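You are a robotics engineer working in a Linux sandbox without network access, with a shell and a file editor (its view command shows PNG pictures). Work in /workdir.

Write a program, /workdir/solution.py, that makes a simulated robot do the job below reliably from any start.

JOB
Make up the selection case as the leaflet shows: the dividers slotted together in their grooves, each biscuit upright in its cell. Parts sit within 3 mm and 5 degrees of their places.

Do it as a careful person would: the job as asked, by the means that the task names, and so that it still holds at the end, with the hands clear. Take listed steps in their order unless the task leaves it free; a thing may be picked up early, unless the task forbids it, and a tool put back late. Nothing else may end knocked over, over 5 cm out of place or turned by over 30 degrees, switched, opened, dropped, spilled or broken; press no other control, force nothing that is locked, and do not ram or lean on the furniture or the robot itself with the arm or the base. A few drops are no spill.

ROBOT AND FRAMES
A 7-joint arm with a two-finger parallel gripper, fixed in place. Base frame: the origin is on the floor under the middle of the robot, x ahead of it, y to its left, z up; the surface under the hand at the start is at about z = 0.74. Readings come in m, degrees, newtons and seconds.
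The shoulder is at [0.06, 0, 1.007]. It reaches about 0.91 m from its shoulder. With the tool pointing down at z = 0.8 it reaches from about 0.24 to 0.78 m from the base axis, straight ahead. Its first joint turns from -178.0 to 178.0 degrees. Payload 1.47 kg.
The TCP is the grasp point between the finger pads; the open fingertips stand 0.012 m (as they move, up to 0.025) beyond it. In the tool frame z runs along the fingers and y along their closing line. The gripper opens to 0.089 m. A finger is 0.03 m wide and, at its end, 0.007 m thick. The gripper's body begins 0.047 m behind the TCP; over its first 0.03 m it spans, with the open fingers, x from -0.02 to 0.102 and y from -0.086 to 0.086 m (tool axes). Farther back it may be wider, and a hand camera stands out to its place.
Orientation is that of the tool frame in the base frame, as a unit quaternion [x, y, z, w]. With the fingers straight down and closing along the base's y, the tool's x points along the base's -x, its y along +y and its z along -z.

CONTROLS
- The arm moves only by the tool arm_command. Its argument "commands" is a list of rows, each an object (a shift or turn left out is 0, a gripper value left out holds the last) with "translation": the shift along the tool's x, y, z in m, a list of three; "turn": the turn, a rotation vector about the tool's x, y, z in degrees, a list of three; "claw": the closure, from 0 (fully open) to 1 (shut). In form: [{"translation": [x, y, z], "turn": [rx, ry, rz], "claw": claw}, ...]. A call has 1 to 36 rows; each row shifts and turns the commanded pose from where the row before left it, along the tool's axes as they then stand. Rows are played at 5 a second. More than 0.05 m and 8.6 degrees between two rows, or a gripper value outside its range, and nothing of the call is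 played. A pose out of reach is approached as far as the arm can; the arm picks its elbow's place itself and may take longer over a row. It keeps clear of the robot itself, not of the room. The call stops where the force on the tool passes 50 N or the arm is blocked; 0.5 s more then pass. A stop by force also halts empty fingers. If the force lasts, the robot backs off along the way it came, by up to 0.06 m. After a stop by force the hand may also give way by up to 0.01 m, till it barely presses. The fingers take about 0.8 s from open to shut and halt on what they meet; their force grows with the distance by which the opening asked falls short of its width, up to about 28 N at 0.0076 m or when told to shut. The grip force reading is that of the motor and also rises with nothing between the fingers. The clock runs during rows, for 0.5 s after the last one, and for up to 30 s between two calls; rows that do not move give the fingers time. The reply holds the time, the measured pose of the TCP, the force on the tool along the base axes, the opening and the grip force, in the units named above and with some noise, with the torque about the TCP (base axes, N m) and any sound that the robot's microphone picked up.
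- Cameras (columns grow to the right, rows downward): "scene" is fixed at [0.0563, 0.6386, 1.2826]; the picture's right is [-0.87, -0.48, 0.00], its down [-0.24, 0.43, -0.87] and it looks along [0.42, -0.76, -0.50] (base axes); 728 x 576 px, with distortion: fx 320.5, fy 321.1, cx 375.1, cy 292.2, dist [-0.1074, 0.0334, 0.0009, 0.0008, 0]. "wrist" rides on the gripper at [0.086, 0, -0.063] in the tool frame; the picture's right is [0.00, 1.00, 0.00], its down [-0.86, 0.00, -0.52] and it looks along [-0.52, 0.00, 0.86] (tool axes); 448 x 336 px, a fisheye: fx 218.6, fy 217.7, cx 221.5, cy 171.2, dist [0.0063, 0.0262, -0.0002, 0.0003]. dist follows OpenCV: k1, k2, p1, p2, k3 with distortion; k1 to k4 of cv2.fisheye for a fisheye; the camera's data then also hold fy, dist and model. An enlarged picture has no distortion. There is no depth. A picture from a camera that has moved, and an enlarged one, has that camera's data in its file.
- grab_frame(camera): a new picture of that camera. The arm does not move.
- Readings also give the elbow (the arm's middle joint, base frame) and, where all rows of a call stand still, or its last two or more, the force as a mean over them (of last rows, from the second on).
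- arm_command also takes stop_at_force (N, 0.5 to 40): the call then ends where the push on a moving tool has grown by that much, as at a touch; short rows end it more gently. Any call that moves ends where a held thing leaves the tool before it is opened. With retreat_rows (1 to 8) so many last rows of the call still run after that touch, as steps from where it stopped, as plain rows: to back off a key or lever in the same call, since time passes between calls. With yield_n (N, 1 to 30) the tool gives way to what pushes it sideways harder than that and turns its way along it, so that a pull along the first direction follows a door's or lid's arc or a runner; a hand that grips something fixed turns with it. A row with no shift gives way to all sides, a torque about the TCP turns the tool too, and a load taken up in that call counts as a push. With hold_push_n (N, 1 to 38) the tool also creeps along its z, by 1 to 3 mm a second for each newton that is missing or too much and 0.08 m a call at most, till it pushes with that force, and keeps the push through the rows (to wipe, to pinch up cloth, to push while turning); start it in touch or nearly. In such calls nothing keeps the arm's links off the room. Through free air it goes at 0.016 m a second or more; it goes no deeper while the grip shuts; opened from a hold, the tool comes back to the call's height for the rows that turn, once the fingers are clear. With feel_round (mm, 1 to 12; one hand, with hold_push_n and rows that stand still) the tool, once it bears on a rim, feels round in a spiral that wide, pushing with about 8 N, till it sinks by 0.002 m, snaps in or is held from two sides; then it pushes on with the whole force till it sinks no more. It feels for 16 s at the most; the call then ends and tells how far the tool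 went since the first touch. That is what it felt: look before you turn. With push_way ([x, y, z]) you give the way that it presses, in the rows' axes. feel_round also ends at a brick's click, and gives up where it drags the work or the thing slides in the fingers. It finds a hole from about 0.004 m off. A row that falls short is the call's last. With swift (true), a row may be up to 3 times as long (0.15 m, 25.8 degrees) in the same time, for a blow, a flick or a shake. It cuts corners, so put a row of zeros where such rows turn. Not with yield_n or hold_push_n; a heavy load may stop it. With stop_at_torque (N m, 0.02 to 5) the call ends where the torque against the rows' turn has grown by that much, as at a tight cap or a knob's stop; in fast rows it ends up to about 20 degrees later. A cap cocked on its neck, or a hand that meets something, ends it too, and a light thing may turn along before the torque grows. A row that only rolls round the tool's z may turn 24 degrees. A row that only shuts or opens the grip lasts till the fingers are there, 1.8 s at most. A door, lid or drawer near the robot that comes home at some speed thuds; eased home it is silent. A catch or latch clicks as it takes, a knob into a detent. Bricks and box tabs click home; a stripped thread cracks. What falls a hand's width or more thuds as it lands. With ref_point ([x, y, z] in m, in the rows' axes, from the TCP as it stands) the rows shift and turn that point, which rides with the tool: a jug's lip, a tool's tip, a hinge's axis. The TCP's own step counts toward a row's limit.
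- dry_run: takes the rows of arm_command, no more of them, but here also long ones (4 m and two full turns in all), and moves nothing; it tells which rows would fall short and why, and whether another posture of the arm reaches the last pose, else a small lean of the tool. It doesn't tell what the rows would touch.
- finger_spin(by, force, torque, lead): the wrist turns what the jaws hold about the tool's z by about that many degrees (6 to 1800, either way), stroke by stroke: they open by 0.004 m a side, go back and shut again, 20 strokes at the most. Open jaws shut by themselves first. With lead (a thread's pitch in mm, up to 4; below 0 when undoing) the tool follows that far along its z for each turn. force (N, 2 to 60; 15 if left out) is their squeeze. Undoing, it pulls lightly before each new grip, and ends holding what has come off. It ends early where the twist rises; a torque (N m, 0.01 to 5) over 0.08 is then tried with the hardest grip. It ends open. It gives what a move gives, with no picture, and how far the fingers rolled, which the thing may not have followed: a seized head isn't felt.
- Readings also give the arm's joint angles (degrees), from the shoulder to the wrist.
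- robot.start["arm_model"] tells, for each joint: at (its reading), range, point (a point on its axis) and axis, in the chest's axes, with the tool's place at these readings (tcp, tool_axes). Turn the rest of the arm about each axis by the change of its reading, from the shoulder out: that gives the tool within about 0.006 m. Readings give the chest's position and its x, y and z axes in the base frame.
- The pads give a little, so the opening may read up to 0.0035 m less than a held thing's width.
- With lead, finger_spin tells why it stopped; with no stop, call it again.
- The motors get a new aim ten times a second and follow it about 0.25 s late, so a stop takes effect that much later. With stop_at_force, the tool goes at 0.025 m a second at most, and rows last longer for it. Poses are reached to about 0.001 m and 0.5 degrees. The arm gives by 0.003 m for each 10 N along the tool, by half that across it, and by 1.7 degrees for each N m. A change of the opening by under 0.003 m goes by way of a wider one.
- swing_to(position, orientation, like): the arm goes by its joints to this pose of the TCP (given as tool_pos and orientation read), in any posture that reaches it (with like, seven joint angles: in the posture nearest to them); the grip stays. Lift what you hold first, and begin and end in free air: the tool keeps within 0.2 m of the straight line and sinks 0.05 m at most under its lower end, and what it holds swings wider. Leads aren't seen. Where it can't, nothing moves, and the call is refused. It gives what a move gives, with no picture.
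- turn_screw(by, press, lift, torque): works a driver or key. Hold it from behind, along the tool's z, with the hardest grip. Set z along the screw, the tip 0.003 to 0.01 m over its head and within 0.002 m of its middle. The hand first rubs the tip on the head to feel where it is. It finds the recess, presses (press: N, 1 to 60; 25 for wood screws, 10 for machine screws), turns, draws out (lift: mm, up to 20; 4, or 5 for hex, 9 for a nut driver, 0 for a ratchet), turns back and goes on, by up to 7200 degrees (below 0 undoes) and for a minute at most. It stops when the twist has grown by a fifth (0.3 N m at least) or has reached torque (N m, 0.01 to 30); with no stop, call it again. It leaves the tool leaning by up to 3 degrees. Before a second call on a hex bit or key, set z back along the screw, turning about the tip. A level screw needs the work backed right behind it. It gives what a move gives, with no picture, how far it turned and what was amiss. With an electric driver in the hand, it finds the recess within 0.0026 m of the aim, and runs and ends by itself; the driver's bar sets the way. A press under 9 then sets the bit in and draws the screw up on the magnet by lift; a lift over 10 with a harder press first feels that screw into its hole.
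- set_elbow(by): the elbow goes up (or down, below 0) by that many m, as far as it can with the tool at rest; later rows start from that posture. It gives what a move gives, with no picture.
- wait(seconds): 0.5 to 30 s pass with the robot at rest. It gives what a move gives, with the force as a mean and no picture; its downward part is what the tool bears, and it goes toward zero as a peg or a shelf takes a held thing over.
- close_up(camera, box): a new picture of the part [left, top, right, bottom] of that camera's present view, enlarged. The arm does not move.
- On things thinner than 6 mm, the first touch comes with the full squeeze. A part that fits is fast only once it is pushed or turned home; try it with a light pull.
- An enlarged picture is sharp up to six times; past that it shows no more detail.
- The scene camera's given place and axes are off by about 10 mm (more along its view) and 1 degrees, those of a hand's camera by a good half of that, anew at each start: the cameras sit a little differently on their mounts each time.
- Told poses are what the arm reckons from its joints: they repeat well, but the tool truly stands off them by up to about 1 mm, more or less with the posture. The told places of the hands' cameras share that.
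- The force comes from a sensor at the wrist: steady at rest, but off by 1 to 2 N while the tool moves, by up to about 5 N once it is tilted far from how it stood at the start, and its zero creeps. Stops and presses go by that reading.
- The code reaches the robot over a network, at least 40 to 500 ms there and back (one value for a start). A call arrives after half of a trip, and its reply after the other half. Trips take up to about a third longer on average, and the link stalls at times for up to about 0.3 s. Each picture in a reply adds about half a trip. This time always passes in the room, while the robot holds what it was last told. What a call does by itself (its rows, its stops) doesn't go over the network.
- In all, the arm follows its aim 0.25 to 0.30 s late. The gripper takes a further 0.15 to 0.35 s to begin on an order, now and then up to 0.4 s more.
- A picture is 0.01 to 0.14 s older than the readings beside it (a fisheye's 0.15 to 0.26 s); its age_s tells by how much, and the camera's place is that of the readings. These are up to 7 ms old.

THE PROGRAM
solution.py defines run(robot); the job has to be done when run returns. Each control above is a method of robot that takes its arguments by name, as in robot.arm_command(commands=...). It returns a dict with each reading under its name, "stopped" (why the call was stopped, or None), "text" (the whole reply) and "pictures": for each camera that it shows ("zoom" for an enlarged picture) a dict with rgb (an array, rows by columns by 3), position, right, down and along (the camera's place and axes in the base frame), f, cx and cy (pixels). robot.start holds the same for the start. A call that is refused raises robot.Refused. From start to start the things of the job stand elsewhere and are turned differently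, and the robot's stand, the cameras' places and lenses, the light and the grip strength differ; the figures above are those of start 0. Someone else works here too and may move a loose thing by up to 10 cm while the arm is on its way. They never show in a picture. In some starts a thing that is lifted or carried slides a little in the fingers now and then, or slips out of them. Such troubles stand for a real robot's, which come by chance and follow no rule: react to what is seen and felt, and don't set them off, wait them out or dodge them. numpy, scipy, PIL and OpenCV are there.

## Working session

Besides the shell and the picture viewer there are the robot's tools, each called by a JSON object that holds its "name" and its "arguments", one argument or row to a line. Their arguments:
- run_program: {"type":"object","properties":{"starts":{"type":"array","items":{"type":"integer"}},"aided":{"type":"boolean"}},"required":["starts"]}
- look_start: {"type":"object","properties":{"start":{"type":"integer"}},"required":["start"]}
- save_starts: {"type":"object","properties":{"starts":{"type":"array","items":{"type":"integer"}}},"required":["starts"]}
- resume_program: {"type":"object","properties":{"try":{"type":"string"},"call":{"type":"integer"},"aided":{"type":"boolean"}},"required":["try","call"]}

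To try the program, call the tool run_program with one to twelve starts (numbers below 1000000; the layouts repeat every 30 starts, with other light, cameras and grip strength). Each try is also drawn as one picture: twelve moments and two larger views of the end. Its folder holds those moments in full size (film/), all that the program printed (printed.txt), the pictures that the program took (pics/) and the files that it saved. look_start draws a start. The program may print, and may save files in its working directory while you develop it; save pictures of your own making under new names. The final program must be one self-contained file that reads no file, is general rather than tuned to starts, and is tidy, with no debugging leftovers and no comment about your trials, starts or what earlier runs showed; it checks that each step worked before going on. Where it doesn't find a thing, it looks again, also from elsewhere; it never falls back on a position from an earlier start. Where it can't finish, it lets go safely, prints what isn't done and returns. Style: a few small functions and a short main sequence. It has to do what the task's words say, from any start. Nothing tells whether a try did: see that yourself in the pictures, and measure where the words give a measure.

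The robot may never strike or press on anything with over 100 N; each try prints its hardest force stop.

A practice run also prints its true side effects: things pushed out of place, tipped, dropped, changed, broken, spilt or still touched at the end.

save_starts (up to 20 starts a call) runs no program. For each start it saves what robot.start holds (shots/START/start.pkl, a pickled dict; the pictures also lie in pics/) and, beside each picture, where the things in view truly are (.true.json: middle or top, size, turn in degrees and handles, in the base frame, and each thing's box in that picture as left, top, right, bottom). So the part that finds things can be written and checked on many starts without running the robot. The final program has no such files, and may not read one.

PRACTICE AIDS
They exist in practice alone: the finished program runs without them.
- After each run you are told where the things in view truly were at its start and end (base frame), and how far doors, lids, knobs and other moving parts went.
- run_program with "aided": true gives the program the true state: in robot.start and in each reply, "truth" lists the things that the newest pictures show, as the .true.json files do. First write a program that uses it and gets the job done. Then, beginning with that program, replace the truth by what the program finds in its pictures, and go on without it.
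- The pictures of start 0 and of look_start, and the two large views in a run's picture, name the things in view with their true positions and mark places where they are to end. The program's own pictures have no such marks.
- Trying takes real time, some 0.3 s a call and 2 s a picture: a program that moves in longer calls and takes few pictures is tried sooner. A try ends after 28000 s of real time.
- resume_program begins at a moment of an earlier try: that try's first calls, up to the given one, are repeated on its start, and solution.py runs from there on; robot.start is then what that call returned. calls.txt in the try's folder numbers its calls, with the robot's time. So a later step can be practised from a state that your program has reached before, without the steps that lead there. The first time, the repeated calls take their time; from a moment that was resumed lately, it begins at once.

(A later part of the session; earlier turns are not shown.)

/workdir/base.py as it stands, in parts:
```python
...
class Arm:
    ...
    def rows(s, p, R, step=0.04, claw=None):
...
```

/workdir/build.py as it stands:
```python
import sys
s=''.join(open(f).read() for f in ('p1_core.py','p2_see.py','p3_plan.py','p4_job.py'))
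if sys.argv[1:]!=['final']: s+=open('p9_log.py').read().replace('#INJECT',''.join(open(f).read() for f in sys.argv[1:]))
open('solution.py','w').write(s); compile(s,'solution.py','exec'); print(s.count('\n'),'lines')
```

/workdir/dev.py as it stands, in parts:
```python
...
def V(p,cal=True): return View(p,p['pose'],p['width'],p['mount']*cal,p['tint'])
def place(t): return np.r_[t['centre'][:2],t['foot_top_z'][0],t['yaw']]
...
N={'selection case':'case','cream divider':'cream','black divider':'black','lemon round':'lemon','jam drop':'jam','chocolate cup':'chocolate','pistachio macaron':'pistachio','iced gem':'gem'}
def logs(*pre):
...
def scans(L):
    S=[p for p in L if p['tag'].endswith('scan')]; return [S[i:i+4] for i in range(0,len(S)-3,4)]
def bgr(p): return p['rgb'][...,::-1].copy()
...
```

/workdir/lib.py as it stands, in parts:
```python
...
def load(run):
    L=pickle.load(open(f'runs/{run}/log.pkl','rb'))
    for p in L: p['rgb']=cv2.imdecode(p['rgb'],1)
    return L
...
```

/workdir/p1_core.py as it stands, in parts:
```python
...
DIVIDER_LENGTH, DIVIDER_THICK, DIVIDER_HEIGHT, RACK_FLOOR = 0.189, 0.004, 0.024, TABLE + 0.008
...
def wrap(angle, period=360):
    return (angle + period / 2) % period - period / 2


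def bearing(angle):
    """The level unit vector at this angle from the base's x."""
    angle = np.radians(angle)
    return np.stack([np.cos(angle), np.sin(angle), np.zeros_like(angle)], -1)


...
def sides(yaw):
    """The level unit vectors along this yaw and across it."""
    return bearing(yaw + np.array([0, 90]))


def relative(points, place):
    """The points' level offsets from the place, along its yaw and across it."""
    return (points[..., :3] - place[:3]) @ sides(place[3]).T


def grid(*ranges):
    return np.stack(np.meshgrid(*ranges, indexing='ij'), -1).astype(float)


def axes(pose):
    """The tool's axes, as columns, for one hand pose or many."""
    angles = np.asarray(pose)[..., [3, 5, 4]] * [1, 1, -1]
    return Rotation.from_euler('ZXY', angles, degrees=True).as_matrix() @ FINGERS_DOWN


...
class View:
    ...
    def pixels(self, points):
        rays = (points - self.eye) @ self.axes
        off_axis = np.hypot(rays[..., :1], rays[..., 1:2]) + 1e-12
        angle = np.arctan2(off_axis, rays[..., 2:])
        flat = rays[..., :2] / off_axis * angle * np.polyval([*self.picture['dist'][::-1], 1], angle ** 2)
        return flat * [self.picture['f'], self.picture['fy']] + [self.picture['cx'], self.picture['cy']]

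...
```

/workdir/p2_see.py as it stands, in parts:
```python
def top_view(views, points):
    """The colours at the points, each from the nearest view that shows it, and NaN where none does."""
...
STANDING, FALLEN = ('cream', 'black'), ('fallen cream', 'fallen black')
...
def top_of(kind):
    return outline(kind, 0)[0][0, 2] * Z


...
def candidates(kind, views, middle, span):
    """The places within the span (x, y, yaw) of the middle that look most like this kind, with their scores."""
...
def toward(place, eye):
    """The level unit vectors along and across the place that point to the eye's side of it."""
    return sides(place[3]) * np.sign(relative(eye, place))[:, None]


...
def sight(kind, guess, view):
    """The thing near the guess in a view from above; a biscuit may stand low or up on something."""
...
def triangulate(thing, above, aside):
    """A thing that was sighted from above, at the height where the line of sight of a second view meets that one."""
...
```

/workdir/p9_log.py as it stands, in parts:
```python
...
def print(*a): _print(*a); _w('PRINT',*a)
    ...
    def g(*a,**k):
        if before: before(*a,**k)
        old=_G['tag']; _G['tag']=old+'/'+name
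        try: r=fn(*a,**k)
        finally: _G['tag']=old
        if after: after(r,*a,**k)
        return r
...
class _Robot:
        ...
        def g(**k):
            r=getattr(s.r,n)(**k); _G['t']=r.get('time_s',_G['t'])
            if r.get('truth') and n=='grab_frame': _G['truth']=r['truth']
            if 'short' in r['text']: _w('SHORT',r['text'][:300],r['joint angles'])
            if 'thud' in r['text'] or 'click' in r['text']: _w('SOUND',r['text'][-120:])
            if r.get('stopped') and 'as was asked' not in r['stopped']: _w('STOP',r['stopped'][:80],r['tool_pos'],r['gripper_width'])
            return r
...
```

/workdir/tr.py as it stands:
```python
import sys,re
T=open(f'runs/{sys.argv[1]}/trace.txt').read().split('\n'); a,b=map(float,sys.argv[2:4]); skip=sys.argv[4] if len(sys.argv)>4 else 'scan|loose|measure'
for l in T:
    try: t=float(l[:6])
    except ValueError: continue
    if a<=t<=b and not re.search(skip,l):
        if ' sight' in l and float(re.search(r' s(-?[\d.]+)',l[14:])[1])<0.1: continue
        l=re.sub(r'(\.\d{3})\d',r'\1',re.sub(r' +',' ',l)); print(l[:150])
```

```bash
cd /workdir && cat > t_face.py <<'E'
from dev import *
D=logs(*sys.argv[1:]); out={}
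for r,L in D.items():
    for a,b in zip(L,L[1:]):
        if not(a['part'] and a['part'][0]=='black' and 0.024<a['width']<0.036 and a['tag'].endswith('/install')): continue
        rel=relative(b['pose'],a['pose'])
        if not(b['tag']==a['tag'] and 0.03<abs(rel[1])<0.08 and abs(rel[0])<0.05 and b['pose'][2]<a['pose'][2]): continue
        va,vb=V(a),V(b)
        tip=a['pose'][:3]+0.014*axes(a['pose'])[:,2]; g=np.r_[tip[:2],RACK_FLOOR,a['pose'][3]]
        s=sight('black',g,va)
        if s.score<0.1: continue
        m=triangulate(s,va,vb)
        TT=[t for t in a['truth'] if N.get(t['name'])=='black' and (abs(relative(place(t),m.place))<[0.04,0.006]).all() and abs(wrap(t['yaw']-g[3],180))<10 and t['tilt']<20]
        along,across=toward(m.place,vb.eye)
        face=m.place[:3]+0.002*across+grid(np.linspace(-0.08,0.08,33),[0.012,0.016,0.02])@[along,Z]
        c=top_view([vb],face).reshape(-1,3); ref=np.median(vb.rgb[...,1])
        out.setdefault(bool(TT),[]).append((r[2:3]+r[-2:],a['i'],m.score,np.nanmedian(c[:,1])/ref,np.nanpercentile(c[:,0],75)/ref,ref,m.place[2]))
for k,v in out.items():
    o=np.array([x[2:] for x in v]); print(k,len(o)); print(np.percentile(o,[0,5,50,95,100],axis=0).T.round(3))
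seen={}
for x in out[False]:
    seen[x[0]]=seen.get(x[0],0)+(x[2]>0.14)
    if x[2]>0.14 and seen[x[0]]<4: print(x[:2],np.round(x[2:],3))
E
python3 t_face.py 014 015 018; grep loose runs/018_start62/trace.txt | sed -n 8,12p | sed 's/cre([^ ]* //g' | cut -c1-260;  grep loose runs/018_start64/trace.txt | tail -3 | cut -c1-260
```

```text
True 55
[[  0.17   0.31   0.46   0.51   0.54]
 [  0.05   0.1    0.18   0.27   1.18]
 [  0.15   0.21   0.29   0.46   1.58]
 [ 66.    74.7   96.   144.9  159.  ]
 [  0.74   0.74   0.75   0.75   0.77]]
False 69
[[  0.     0.04   0.12   0.33   0.47]
 [  0.3    0.49   0.74   0.95   1.01]
 [  0.55   0.69   0.98   1.13   1.25]
 [ 63.    65.   107.   129.6  138.  ]
 [  0.74   0.74   0.74   0.76   0.78]]
('534', 49) [ 0.19  0.52  0.72 74.    0.74]
('534', 59) [ 0.14  0.69  0.77 68.    0.76]
('534', 69) [ 0.2   0.7   0.81 74.    0.74]
('860', 93) [ 0.47  0.61  0.91 75.    0.75]
('862', 77) [  0.32   0.58   0.75 138.     0.74]
('862', 85) [  0.32   0.61   0.69 129.     0.74]
('862', 93) [  0.3    0.56   0.72 130.     0.74]
('863', 67) [ 0.36  0.3   0.55 95.    0.74]
('863', 74) [ 0.21  0.5   0.64 97.    0.74]
('864', 74) [  0.19   0.49   0.81 117.     0.76]
('864', 80) [  0.21   0.49   0.79 110.     0.75]
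('864', 120) [  0.2    0.52   0.83 101.     0.76]
 609.2 loose bla(0.49,-0.20)0.48 bla(0.59,-0.30)0.39 bla(0.89,0.60)0.36 bla(0.64,-0.08)0.32 falen (0.73,0.00)0.29 falen (0.53,-0.09)0.28 falen (0.62,-0.03)0.28 falen (0.91,0.61)0.25
 649.2 loose bla(0.49,-0.20)0.47 bla(0.58,-0.30)0.38 bla(0.89,0.60)0.32 bla(0.73,0.01)0.30 falen (0.73,-0.00)0.31 falen (0.62,-0.03)0.30 falen (0.53,-0.09)0.27 falen (0.91,0.61)0.25
 688.9 loose bla(0.49,-0.20)0.46 bla(0.58,-0.30)0.38 bla(0.64,-0.08)0.33 bla(0.90,0.60)0.32 falen (0.73,-0.00)0.31 falen (0.53,-0.09)0.30 falen (0.62,-0.03)0.29 falen (0.91,0.61)0.25
 729.2 loose bla(0.49,-0.20)0.47 bla(0.59,-0.30)0.39 bla(0.89,0.60)0.35 bla(0.58,-0.08)0.31 falen (0.53,-0.09)0.31 falen (0.73,-0.00)0.31 falen (0.62,-0.03)0.29 falen (0.88,-0.38)0.24
 769.8 loose bla(0.49,-0.20)0.49 bla(0.59,-0.30)0.37 bla(0.89,0.60)0.34 bla(0.73,0.01)0.29 falen (0.73,0.00)0.29 falen (0.62,-0.03)0.28 falen (0.53,-0.09)0.27 falen (0.92,0.61)0.24
1244.3 loose bla(0.48,-0.15)0.43 bla(0.73,0.07)0.28 bla(0.73,0.22)0.27 bla(0.73,-0.33)0.27 falen (0.61,0.21)0.55 falen (0.58,-0.04)0.41 falen (0.86,-0.33)0.30 falen (0.98,0.43)0.23
1281.2 loose bla(0.49,-0.16)0.44 bla(0.52,-0.34)0.35 bla(0.73,0.22)0.34 bla(0.59,-0.03)0.32 falen (0.74,0.00)0.29 falen (0.58,0.00)0.28 falen (0.74,0.22)0.27 falen (0.89,-0.34)0.27
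1337.7 loose bla(0.49,-0.14)0.44 bla(0.73,0.22)0.34 bla(0.51,-0.34)0.33 bla(0.59,-0.03)0.32 falen (0.74,0.00)0.30 falen (0.74,0.22)0.29 falen (0.89,-0.34)0.27 falen (0.62,0.21)0.27
```

```bash
cd /workdir && cat > t_surv.py <<'E'
from dev import *
D=logs(*sys.argv[1:]); rows=[]; t0=time.time()
for r,L in D.items():
    last=None
    for S in scans(L):
        T={}
        for p in S:
            for t in p['truth']:
                if N.get(t['name']) in STANDING: T[tuple(t['centre'])]=t
        key=sorted((np.round(np.array(k)/0.02).tolist()) for k in T)
        if key==last: continue
        last=key; views=[V(p) for p in S]
        for kind in (*STANDING,*FALLEN):
            if S[0]['part'] and not kind.endswith(S[0]['part'][0]): continue
            if not S[0]['part'] and kind in FALLEN: continue
            for j,v in enumerate(views):
                for c in itertools.islice(candidates(kind,[v],np.r_[0.6,v.eye[1]+0.01,RACK_FLOOR,0],(0.3,0.15,90)),6):
                    al,ac=sides(c.place[3]); w=0.008 if kind in FALLEN else 0.002
                    col=top_view([v],c.place[:3]+top_of(kind)+grid(np.linspace(-0.085,0.085,35),np.linspace(-w,w,5))@[al,ac])
                    ref=np.median(v.rgb[...,1])
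                    rows.append(dict(run=r,i=S[0]['i'],j=j,kind=kind,place=c.place,score=c.score,col=col,ref=ref,T=list(T.values()),eye=v.eye,side=top_view([v],c.place[:3]+top_of(kind)+grid(np.linspace(-0.085,0.085,35),[-0.022,0.022])@[al,ac])))
pickle.dump(rows,open('surv_%s.pkl'%sys.argv[1],'wb')); print(len(rows),time.time()-t0)
E
python3 t_surv.py 018 & python3 t_surv.py 015 014_start37 014_start48; wait
cat > t_surv2.py <<'E'
from dev import *
import warnings; warnings.simplefilter('ignore')
R=sum((pickle.load(open(f'surv_{k}.pkl','rb')) for k in ('018','015')),[])
best={}; F={}
for x in R:
    k=x['kind'].split()[-1]; g=x['col'][...,1]
    x['dark']=np.nanmedian(np.nanmin(g,1) if k=='black' else np.nanmax(g,1))/np.nanmedian(x['side'].max(-1)); hit=False
    for t in x['T']:
        if N[t['name']]!=k: continue
        key=(x['run'],x['i'],tuple(t['centre'])); cls='fallen' if t['tilt']>45 else 'astray' if t['foot_top_z'][1]>0.774 else 'rack' if t['foot_top_z'][0]>0.747 else 'case'
        best.setdefault(key,[k,cls,0,9,''])
        if (abs(relative(x['place'],place(t)))<[0.05,0.02]).all() and abs(wrap(t['yaw']-x['place'][3],180))<7:
            hit=True
            if x['score']>best[key][2]: best[key][2:]=x['score'],x['dark'],x['kind']
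    if not hit and x['score']>0.2 and x['place'][0]<0.72: F.setdefault(x['kind'],[]).append((x['score'],x['dark']))
for k in STANDING:
    for cls in ('rack','astray','fallen'):
        o=np.array([v[2:4] for v in best.values() if v[:2]==[k,cls]]); print(k,cls,len(o),*np.percentile(o,[0,10,50,90,100],axis=0).T)
for k,o in F.items(): print('false',k,len(o),*np.percentile(o,[0,10,50,90,100],axis=0).T)
for key,v in best.items():
    if v[1]!='case' and v[2]<0.3: print(key,v)
E
python3 t_surv2.py
```

```text
1170 72.32760381698608
2675 154.33449053764343
cream rack 54 [0.24 0.4  0.45 0.51 0.65] [1.14 1.19 1.43 1.6  1.8 ]
cream astray 8 [0.35 0.38 0.47 0.58 0.58] [1.22 1.24 1.44 1.55 1.55]
cream fallen 30 [0.   0.39 0.53 0.65 0.71] [1.14 1.25 1.5  2.22 9.  ]
black rack 79 [0.35 0.43 0.51 0.62 0.67] [0.15 0.24 0.3  0.45 0.53]
black astray 5 [0.32 0.36 0.44 0.65 0.67] [0.22 0.22 0.23 0.45 0.51]
black fallen 11 [0.   0.37 0.4  0.61 0.63] [0.24 0.25 0.3  0.64 9.  ]
false cream 109 [0.2  0.21 0.23 0.27 0.37] [0.74 0.8  0.85 1.38 1.73]
false black 616 [0.2  0.23 0.33 0.48 0.58] [0.14 0.25 0.44 0.71 1.64]
false fallen cream 64 [0.2  0.21 0.25 0.29 0.31] [0.97 1.11 1.53 2.27 2.56]
false fallen black 204 [0.2  0.22 0.28 0.4  0.52] [0.13 0.22 0.38 0.62 0.8 ]
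('018_start60', 79, (0.544, 0.106, 0.765)) ['cream', 'fallen', 0, 9, '']
('018_start60', 86, (0.607, 0.043, 0.772)) ['cream', 'fallen', 0, 9, '']
('018_start62', 71, (0.59, 0.163, 0.769)) ['black', 'fallen', 0, 9, '']
('018_start66', 9, (0.552, 0.373, 0.76)) ['cream', 'rack', np.float64(0.27632302045822144), np.float32(1.3965294), 'cream']
('018_start66', 16, (0.552, 0.373, 0.76)) ['cream', 'rack', np.float64(0.24049866199493408), np.float32(1.2909832), 'cream']
```

```bash
cd /workdir && cat > t_v.py <<'E'
from dev import *
D=logs('018_start60','018_start62'); R=pickle.load(open('surv_018.pkl','rb')); ims=[]
for r,i in (('018_start60',79),('018_start60',86),('018_start62',71)):
    S=[s for s in scans(D[r]) if s[0]['i']==i][0]; print([(p['i'],p['pose'][1].round(2)) for p in S])
    for j in (1,2):
        p=S[j]; im=bgr(p); v=V(p)
        for x in R:
            if (x['run'],x['i'],x['j'])==(r,i,j) and x['score']>0.2:
                a,b=v.pixels(x['place'][:3]+top_of(x['kind'])+np.outer([-0.094,0.094],bearing(x['place'][3]))).astype(int)
                cv2.line(im,tuple(a),tuple(b),(0,0,255) if x['kind'] in FALLEN else (255,0,0),1)
        ims.append(im)
cv2.imwrite('/tmp/a.png',np.hstack([cv2.resize(i,None,fx=1.5,fy=1.5) for i in ims[4:]]))
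E
python3 t_v.py
```

```text
[(79, np.float64(-0.27)), (83, np.float64(-0.27)), (84, np.float64(-0.05)), (85, np.float64(0.17))]
[(86, np.float64(0.39)), (96, np.float64(-0.27)), (97, np.float64(-0.05)), (98, np.float64(0.17))]
[(71, np.float64(-0.27)), (72, np.float64(-0.05)), (73, np.float64(0.17)), (74, np.float64(0.39))]
```

View /tmp/a.png

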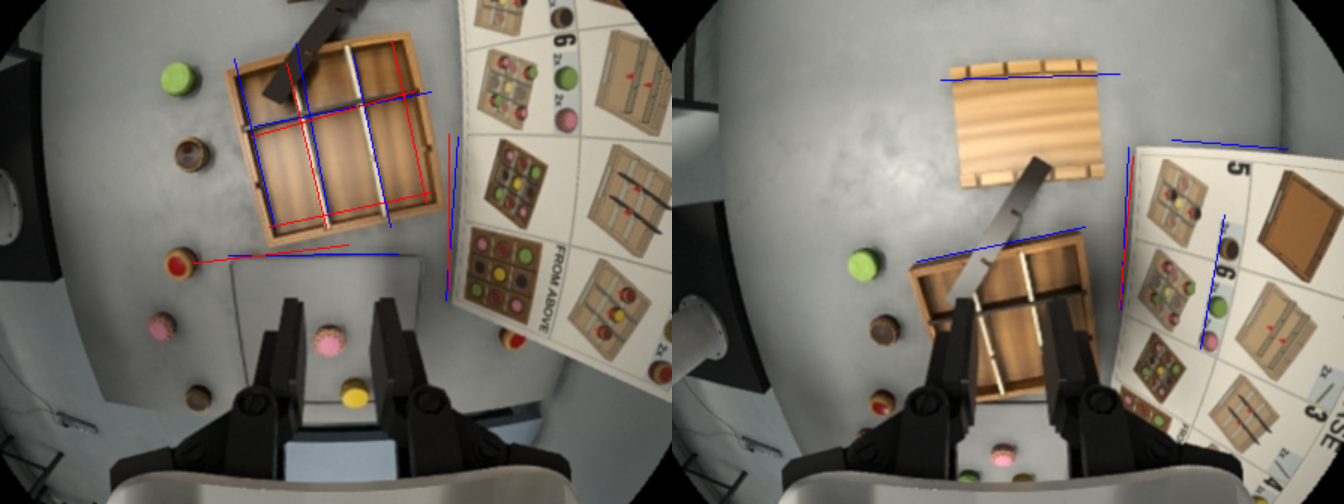

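```bash
cd /workdir && python3 tr.py 018_start66 50 215 | cut -c1-130; python3 tr.py 018_start66 600 700| cut -c1-130; echo; python3 tr.py 018_start62 285 420 | cut -c1-130
```

```text
 51.9 DROPPED 6 ([0.46, 0.232, 0.769], -71.0, 94, [0.746, 0.791])
 51.9 PRINT cream divider for place (0, 0.5): injected drop
 79.8 sight 13 fallen cream [ 0.458 0.236 0.768 -70.525 ] s0.31 err [-1.3 4.5 22.6] dyaw 0.5 tilt 94
 79.8 top_to_left [ 0.458 0.236 0.768 109.475 ] {'tilt': 94, 'foot_top_z': [0.746, 0.791]}
 86.8 lower [0.5 0. 5.5] [-0.7, -0.5, 1.4]
 91.2 picked [ 0.459 0.236 0.795 -70.369 -0.413 -0.010] 0.024 15.9
 100.9 STOP stopped in row 11: the held thing left the tool; the commanded pose is now the m [0.517, 0.156, 0.800] 0.017
 130.4 sight 20 fallen cream [ 0.514 0.151 0.762 -85.975 ] s0.31 err [-0.1 -0.7 16.7] dyaw 0.0 tilt 89
 130.4 top_to_left [ 0.514 0.151 0.762 94.025 ] {'tilt': 89, 'foot_top_z': [0.746, 0.775]}
 130.4 SITS False fallen cream [-4.3 4.1 -7.3] s0.31
 137.7 lower [-0.4 0.1 -0. ] [0.0, 0.1, 0.1]
 140.9 picked [ 0.514 0.151 0.783 -85.787 0.407 0.066 ] 0.024 14.4
 150.2 lower [ 0.3 -0.4 15.4] [0.1, 0.0, -0.3]
 151.4 lower [ 0.8 -0.3 13.6] [0.0, -0.1, 0.1]
 151.4 PRINT cream divider for place (0, 0.5): something is in its way in the case
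 151.4 SET_DOWN
 156.9 lower [-0.2 0.3 3.5] [0.0, 0.0, 0.1]
 186.1 sight 27 fallen cream [ 0.514 0.152 0.762 -85.225 ] s0.35 err [ 0.2 0. 16.6] dyaw -0.2 tilt 89
 186.1 top_to_left [ 0.514 0.152 0.762 94.775 ] {'tilt': 89, 'foot_top_z': [0.746, 0.775]}
 186.1 SITS False fallen cream [-5.1 4.9 -7.4] s0.35
 193.4 lower [ 0.1 0.4 -0.5] [-0.2, 0.1, 0.1]
 196.6 picked [ 0.514 0.152 0.782 -85.218 0.070 -0.246] 0.024 14.8
 205.9 lower [ 0.6 0.2 15.5] [-0.1, 0.2, -0.2]
 207.1 lower [ 0.7 -0.1 13.7] [0.0, -0.1, -0.4]
 207.1 PRINT cream divider for place (0, 0.5): something is in its way in the case
 207.1 SET_DOWN
 212.8 lower [0.6 0.1 3.5] [-0.3, 0.0, -0.3]
 605.9 lower [ 0.6 -0.4 15.4] [-0.1, 0.2, -0.4]
 607.3 lower [-0.2 0.3 13. ] [-0.4, 0.2, -0.2]
 607.3 PRINT cream divider for place (0, 0.5): something is in its way in the case
 607.3 SET_DOWN
 612.8 lower [ 0.2 -0.9 5.7] [-0.2, 0.3, 0.2]
 642.1 sight 83 fallen cream [ 0.513 0.148 0.763 -84.85 ] s0.34 err [-0.1 0. 17.8] dyaw 0.2 tilt 89
 642.1 top_to_left [ 0.513 0.148 0.763 95.15 ] {'tilt': 89, 'foot_top_z': [0.746, 0.776]}
 642.1 SITS False fallen cream [-9.1 4.9 -6.2] s0.34
 649.5 lower [ 0.3 -0. 0.3] [-0.4, 0.2, 0.0]
 653.0 picked [ 0.514 0.148 0.784 -84.732 -0.007 -0.161] 0.024 15.0
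 661.9 lower [-0.6 -0.4 17.3] [-0.4, 0.0, -0.3]
 663.2 lower [-0.1 0.2 15.3] [-0.3, 0.1, -0.2]
 663.2 PRINT cream divider for place (0, 0.5): something is in its way in the case
 663.2 PRINT Stopped: the biscuits cannot go in without the dividers
 666.5 UNWIND [-105.6, 28.6, 106.9, 112.4, -27.9, 78.1, 99.7]
 666.5 PRINT Not done: cream divider for place (0, 0.5), cream divider for place (0, -0.5), black divider for place (0.5, 0), blac
 666.5 END [230. 216.7 244.2 299.4] tilt 0.0 cpu 66

 309.5 sight 38 fallen cream [ 0.553 0.281 0.760 -84.875 ] s0.21 err [-1.7 0.8 3.2] dyaw 0.1 tilt 90
 309.5 top_to_left [ 0.553 0.281 0.760 95.125 ] {'tilt': 90, 'foot_top_z': [0.757, 0.761]}
 317.6 lower [ 0.1 0.6 -0.8] [-0.1, 0.3, -0.7]
 320.8 picked [ 0.553 0.282 0.780 95.105 -0.007 -0.161] 0.024 9.4
 333.7 lower [ 0.2 -0.2 3.1] [-0.2, 0.4, -0.4]
 333.7 stood [ 0.2 -0.2 3.1]
 339.0 sight 41 fallen cream [ 0.620 0.050 0.774 102.125 ] s0.42 err [-1.3 2.1 4.9] dyaw 0.1 tilt 90
 339.0 top_to_left [ 0.620 0.050 0.774 102.125 ] {'tilt': 90, 'foot_top_z': [0.77, 0.774]}
 339.0 SITS True fallen cream [0.4 0.5 4.9] s0.42
 351.0 lower [ 0.7 0.5 -0. ] [-0.4, 0.9, -1.3]
 354.5 picked [ 0.610 0.047 0.795 103.278 -0.952 -45.902] 0.004 24.6
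 365.4 lower [ 0.8 0.1 25.9] [-0.3, 0.4, -0.7]
 367.4 lower [ 0.2 0.6 20.2] [-1.0, 0.4, 1.1]
 369.0 lower [-0.2 0.3 20.3] [-0.7, 0.7, 0.6]
 374.1 lower [ 0.4 0.1 20. ] [-0.1, 0.5, -0.2]
 375.8 lower [ 0.2 0.3 20. ] [-0.8, 0.7, 0.9]
 377.3 lower [ 0. 0.1 20. ] [-0.6, 0.6, 0.4]
 382.6 lower [ 0.3 0.3 20.4] [-0.6, 1.0, 1.4]
 384.1 lower [-0. 0. 20.4] [-0.8, 1.1, 1.0]
 385.8 lower [-0.1 0.1 20. ] [-0.6, 0.4, 0.4]
 391.1 lower [ 0.4 0.2 19.3] [-0.5, 0.3, -0.1]
 392.6 lower [ 0.6 0.2 19.3] [-0.3, 0.3, 0.1]
 394.1 lower [ 0.1 0.3 19.1] [-0.7, 0.4, -0.2]
 399.4 lower [-0.3 -0.1 20. ] [-0.3, 0.5, -0.1]
 400.9 lower [-0.1 -0.2 20. ] [-0.2, 0.6, -0.1]
 402.3 lower [ 0. -0.2 20.1] [-0.2, 0.5, -0.1]
 402.3 PRINT cream divider for place (0, -0.5): the divider does not go into its grooves
 402.3 SET_DOWN
 409.7 lower [ 0.2 -0.6 -0.6] [0.0, 0.9, -1.6]
```

```bash
cd /workdir && grep -c UNWIND runs/018*/trace.txt | tr '\n' ' '; grep -h "UNWIND\|SHORT" runs/018_start66/trace.txt runs/018_start60/trace.txt | cut -c1-100; tail -4 runs/018_start66/calls.txt; python3 - <<'E'
from dev import *
L=logs('018_start66')['018_start66']
for p in L[4:24]+L[-9:]: print(p['i'],p['tag'][-8:],p['pose'],np.round(p['joints']))
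E
```

```text
runs/018_start60/trace.txt:1 runs/018_start61/trace.txt:2 runs/018_start62/trace.txt:1 runs/018_start63/trace.txt:1 runs/018_start64/trace.txt:2 runs/018_start65/trace.txt:1 runs/018_start66/trace.txt:3 runs/018_start67/trace.txt:1    0.0 UNWIND [92.4, -41.8, -64.6, 124.8, -37.9, 78.9, -136.6]
 376.3 UNWIND [-103.9, 31.8, 106.6, 112.5, -30.6, 79.3, 101.8]
 666.5 UNWIND [-105.6, 28.6, 106.9, 112.4, -27.9, 78.1, 99.7]
   0.0 UNWIND [47.0, -16.0, 1.4, 122.2, 0.4, 73.8, -131.8]
326 661.9 s arm_command
327 663.2 s arm_command
328 666.5 s arm_command
329 666.9 s grab_frame
4  [ 0.51  0.16  0.9  90.   -0.    0.16] [ 14.   5.   6. 122.  -1.  53. -70.]
5  [  0.51   0.16   0.9  -90.     0.08  -0.08] [ 21.   5.  -1. 122.  -0.  52. 110.]
6 /install [  0.59   0.39   0.87 -70.05   0.19   0.13] [ 32.  42.   6.  73.  -4.  65. 109.]
7 /install [  0.54   0.37   0.84 -71.04   0.03   0.16] [ 33.  33.   6.  93.  -4.  54. 111.]
8 /install [  0.48   0.23   0.84 -90.    -0.08   0.08] [ 28.  11.   0. 126.   0.  42. 118.]
9 all/scan [ 0.6   0.39  1.02 89.94 14.94  0.17] [ 15.  36.  27.  65.  -4.  73. -53.]
10 all/scan [ 0.6   0.17  1.02 89.86 14.95  0.18] [-10.  16.  25.  92.   8.  70. -78.]
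11 all/scan [ 0.6  -0.05  1.02 90.27 14.86  0.21] [ -26.   16.   16.   90.   10.   78. -102.]
12 all/scan [ 0.6  -0.27  1.02 90.21 15.2  -0.27] [ -38.   36.   10.   59.    8.   93. -120.]
13 /install [  0.45   0.24   0.85 -65.92   0.13   0.22] [ -1.   8.  33. 129.  -7.  44. 102.]
14 /install [  0.52   0.22   0.86 -90.16  -0.41   0.08] [ -1.  17.  29. 117. -10.  48. 124.]
15 /install [  0.52   0.16   0.84 -90.16  -0.41   0.08] [ -7.  14.  26. 123.  -8.  44. 115.]
16 all/scan [ 0.6   0.39  1.02 89.95 14.86  0.25] [  0.  45.  56.  64. -26.  77. -43.]
17 all/scan [ 0.6   0.17  1.02 90.06 14.94 -0.17] [-42.  29.  69.  92. -14.  71. -64.]
18 all/scan [ 0.6  -0.05  1.02 90.06 14.94 -0.17] [-66.  30.  70.  90. -14.  78. -85.]
19 all/scan [ 0.6  -0.27  1.02 89.99 15.19 -0.08] [ -61.   46.   57.   58.  -22.   96. -105.]
20 /install [  0.51   0.15   0.85 -85.79  -0.02  -0.49] [-31.  17.  52. 123. -18.  48. 117.]
21 /install [  0.52   0.23   0.85 -90.16   0.49  -0.16] [-19.  24.  49. 115. -24.  51. 133.]
22 /install [  0.52   0.16   0.84 -90.65   0.41  -0.08] [-29.  20.  49. 123. -22.  46. 125.]
23 all/scan [ 0.6   0.39  1.02 90.18 14.95  0.14] [ -5.  53.  73.  63. -41.  82. -37.]
78 /install [  0.52   0.16   0.84 -90.    -0.     0.16] [-40.  27.  63. 122. -32.  49. 132.]
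79 all/scan [ 0.6   0.39  1.02 89.83 15.19 -0.06] [ -6.  58.  82.  62. -50.  85. -34.]
80 all/scan [ 0.6   0.17  1.02 89.93 14.86  0.09] [-47.  57.  96.  89. -47.  85. -44.]
81 all/scan [ 0.6  -0.05  1.02 90.01 14.87  0.08] [-68.  62. 100.  87. -49.  94. -64.]
82 all/scan [ 0.6  -0.27  1.02 90.16 15.11 -0.02] [-65.  63.  91.  54. -53. 107. -93.]
83 /install [  0.51   0.15   0.85 -86.03   0.01   0.16] [-49.  27.  72. 124. -34.  52. 129.]
84 /install [  0.52   0.23   0.85 -90.    -0.08  -0.08] [-30.  32.  63. 114. -35.  55. 141.]
85 /install [  0.52   0.16   0.84 -90.32   0.08  -0.08] [-42.  30.  65. 122. -35.  51. 134.]
86  [  0.5   -0.1    1.02 -90.    -0.    -0.16] [-106.   29.  107.  112.  -28.   78.  100.]
```

```bash
cd /workdir && python3 - <<'E'
from dev import *
D=logs('018','014_start37')
for r,L in D.items():
    prev=None
    for p in L:
        if 0.002<p['width']<0.006 and p['tag'].endswith('/install'):
            t=min((t for t in p['truth'] if N.get(t['name']) in STANDING),key=lambda t:np.linalg.norm(np.array(t['centre'])-p['pose'][:3]))
            o=(np.array(t['centre'])-p['pose'][:3])@axes(p['pose'])*1e3
            if prev!=p['i']-1 and (abs(o[0])>1.8 or abs(o[2]-20)>2 or t['tilt']>1): print(r,p['i'],round(p['time']),o.round(1),t['tilt'],round(wrap(t['yaw']-p['pose'][3],180),1),p['pose'][3:])
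            prev=p['i']
E
cat > inj_elbow.py <<'E'
def run(robot):
    print(robot.start['joint angles'],robot.start['tool_pos'])
    for by in (0.1,0.3):
        try: r=robot.set_elbow(by=by); print(r['time_s'],r['joint angles'],r['tool_pos'],r['stopped'],r['text'][-150:])
        except robot.Refused as e: print(e)
E
python3 build.py inj_elbow.py
```

```text
018_start60 15 87 [ 3.5 -0.3 26.9] 12 -0.3 [82.3   0.33 -0.14]
018_start60 23 165 [ 3.3 -0.3 25.9] 12 0.2 [81.81 -0.09  0.08]
018_start60 31 242 [ 2.8 -0.3 25.7] 12 0.3 [82.71  0.16  0.01]
018_start60 132 961 [ 1.  -0.1 18.8] 4 -0.2 [-7.8   0.34  0.02]
018_start61 17 129 [-0.9 -0.6 26.9] 2 -0.3 [86.27  0.41 -0.23]
018_start61 32 232 [ 0.5 -0.3 27.2] 1 -0.2 [86.19 -0.49  0.15]
018_start61 47 335 [-0.6 -0.5 22.2] 0 -0.6 [-3.44 -0.34 -0.24]
018_start61 67 482 [-0.5 -0.7 24.4] 0 -0.4 [-3.55 -0.34 -0.24]
018_start62 27 242 [-2.1  0.5 27.1] 1 -0.7 [102.66  -0.21   0.27]
018_start62 42 358 [-2.7  1.1 28.2] 3 -0.5 [102.5   -0.89   0.02]
018_start62 52 485 [-0.1  1.2 25.8] 1 0.0 [102.98  -0.23   0.11]
018_start63 34 178 [-1.  -0.2 20.5] 11 -0.2 [100.23   0.29  -0.35]
018_start63 42 260 [-0.4 -0.4 19.6] 11 0.2 [100.8   -0.03  -0.32]
018_start63 50 341 [ 1.2 -0.3 18.9] 11 0.4 [100.55   0.34   0.13]
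018_start64 21 127 [-12.6  -0.1  31.3] 12 0.1 [90.89  0.08 -0.41]
018_start64 40 314 [ 2.9 -0.1 28.8] 8 -0.3 [-88.7    0.24  -0.08]
018_start64 55 462 [-0.7  0.1 24.2] 1 -0.1 [91.13  0.16 -0.  ]
018_start64 70 562 [-2.2 -0.4 27.6] 1 0.0 [90.97  0.24 -0.08]
018_start67 31 192 [-0.6 -0.1 23.2] 2 0.2 [-87.25  -0.4    0.09]
018_start67 67 404 [-0.4  0.3 26.9] 0 0.1 [ 1.95 -0.12 -0.23]
014_start37 29 206 [-1.7  0.6 21.9] 2 0.2 [-87.24   0.98   0.14]
1084 lines
```

{"name": "resume_program", "arguments": {
  "try": "018_start66",
  "call": 328
}}

```text
start 66: the program ran to its end; ended at 669 s after 2 calls; force stops 0; side effects: sel divider1 is still touched; picture: runs/019_start66/film.png
truly, at the start (base frame, m): selection case middle [0.504, 0.156, 0.755], turned -90.0 degrees; cream divider middle [0.552, 0.373, 0.76], turned -71.0 degrees; cream divider middle [0.589, 0.386, 0.76], turned -71.0 degrees; black divider middle [0.627, 0.399, 0.76], turned -71.0 degrees; black divider middle [0.665, 0.412, 0.76], turned -71.0 degrees; iced gem middle [0.86, -0.156, 0.754], turned 12.0 degrees; chocolate cup middle [0.676, 0.221, 0.754], turned 126.0 degrees; pistachio macaron middle [0.672, -0.164, 0.757], turned 44.0 degrees; jam drop middle [0.532, -0.108, 0.757], turned -142.0 degrees; lemon round middle [0.777, -0.128, 0.754], turned 124.0 degrees; jam drop middle [0.406, -0.119, 0.754], turned -163.0 degrees; pistachio macaron middle [0.431, -0.216, 0.754], turned -114.0 degrees; chocolate cup middle [0.614, -0.236, 0.754], turned 159.0 degrees; iced gem middle [0.396, -0.047, 0.754], turned -14.0 degrees; baking tray middle [0.593, -0.102, 0.744], turned -90.0 degrees; divider rack middle [0.608, 0.393, 0.748], turned -71.0 degrees
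truly, at the end (base frame, m): selection case middle [0.504, 0.157, 0.755], turned -90.0 degrees; cream divider middle [0.552, 0.373, 0.76], turned -71.0 degrees; cream divider middle [0.499, -0.099, 0.997], turned -90.0 degrees; black divider middle [0.627, 0.399, 0.76], turned -71.0 degrees; black divider middle [0.665, 0.412, 0.76], turned -71.0 degrees; iced gem middle [0.86, -0.156, 0.754], turned 12.0 degrees; chocolate cup middle [0.676, 0.221, 0.754], turned 126.0 degrees; pistachio macaron middle [0.672, -0.164, 0.757], turned 44.0 degrees; jam drop middle [0.532, -0.108, 0.757], turned -142.0 degrees; lemon round middle [0.777, -0.128, 0.754], turned 124.0 degrees; jam drop middle [0.406, -0.119, 0.754], turned -163.0 degrees; pistachio macaron middle [0.431, -0.216, 0.754], turned -114.0 degrees; chocolate cup middle [0.614, -0.236, 0.754], turned 159.0 degrees; iced gem middle [0.396, -0.047, 0.754], turned -14.0 degrees; baking tray middle [0.593, -0.102, 0.744], turned -90.0 degrees
[-105.6, 28.6, 106.9, 112.4, -27.9, 78.1, 99.7] [0.4993, -0.0997, 1.0209]
667.8 [-120.6, 14.3, 114.2, 113.5, -13.6, 73.0, 88.3] [0.4994, -0.0993, 1.021] None  reach, approached as far as the arm can: row 1
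chest position: [0.0, -0.0002, 1.0071]
chest axes: [[1.0, 0.0, 0.0], [0.0, 1.0, 0.0], [0.0, 0.0, 1.0]]
669.0 [-138.1, 8.6, 128.6, 113.7, -7.1, 71.9, 83.0] [0.4995, -0.0995, 1.0208] None  reach, approached as far as the arm can: row 1
chest position: [0.0, -0.0002, 1.0071]
chest axes: [[1.0, 0.0, 0.0], [0.0, 1.0, 0.0], [0.0, 0.0, 1.0]]
```

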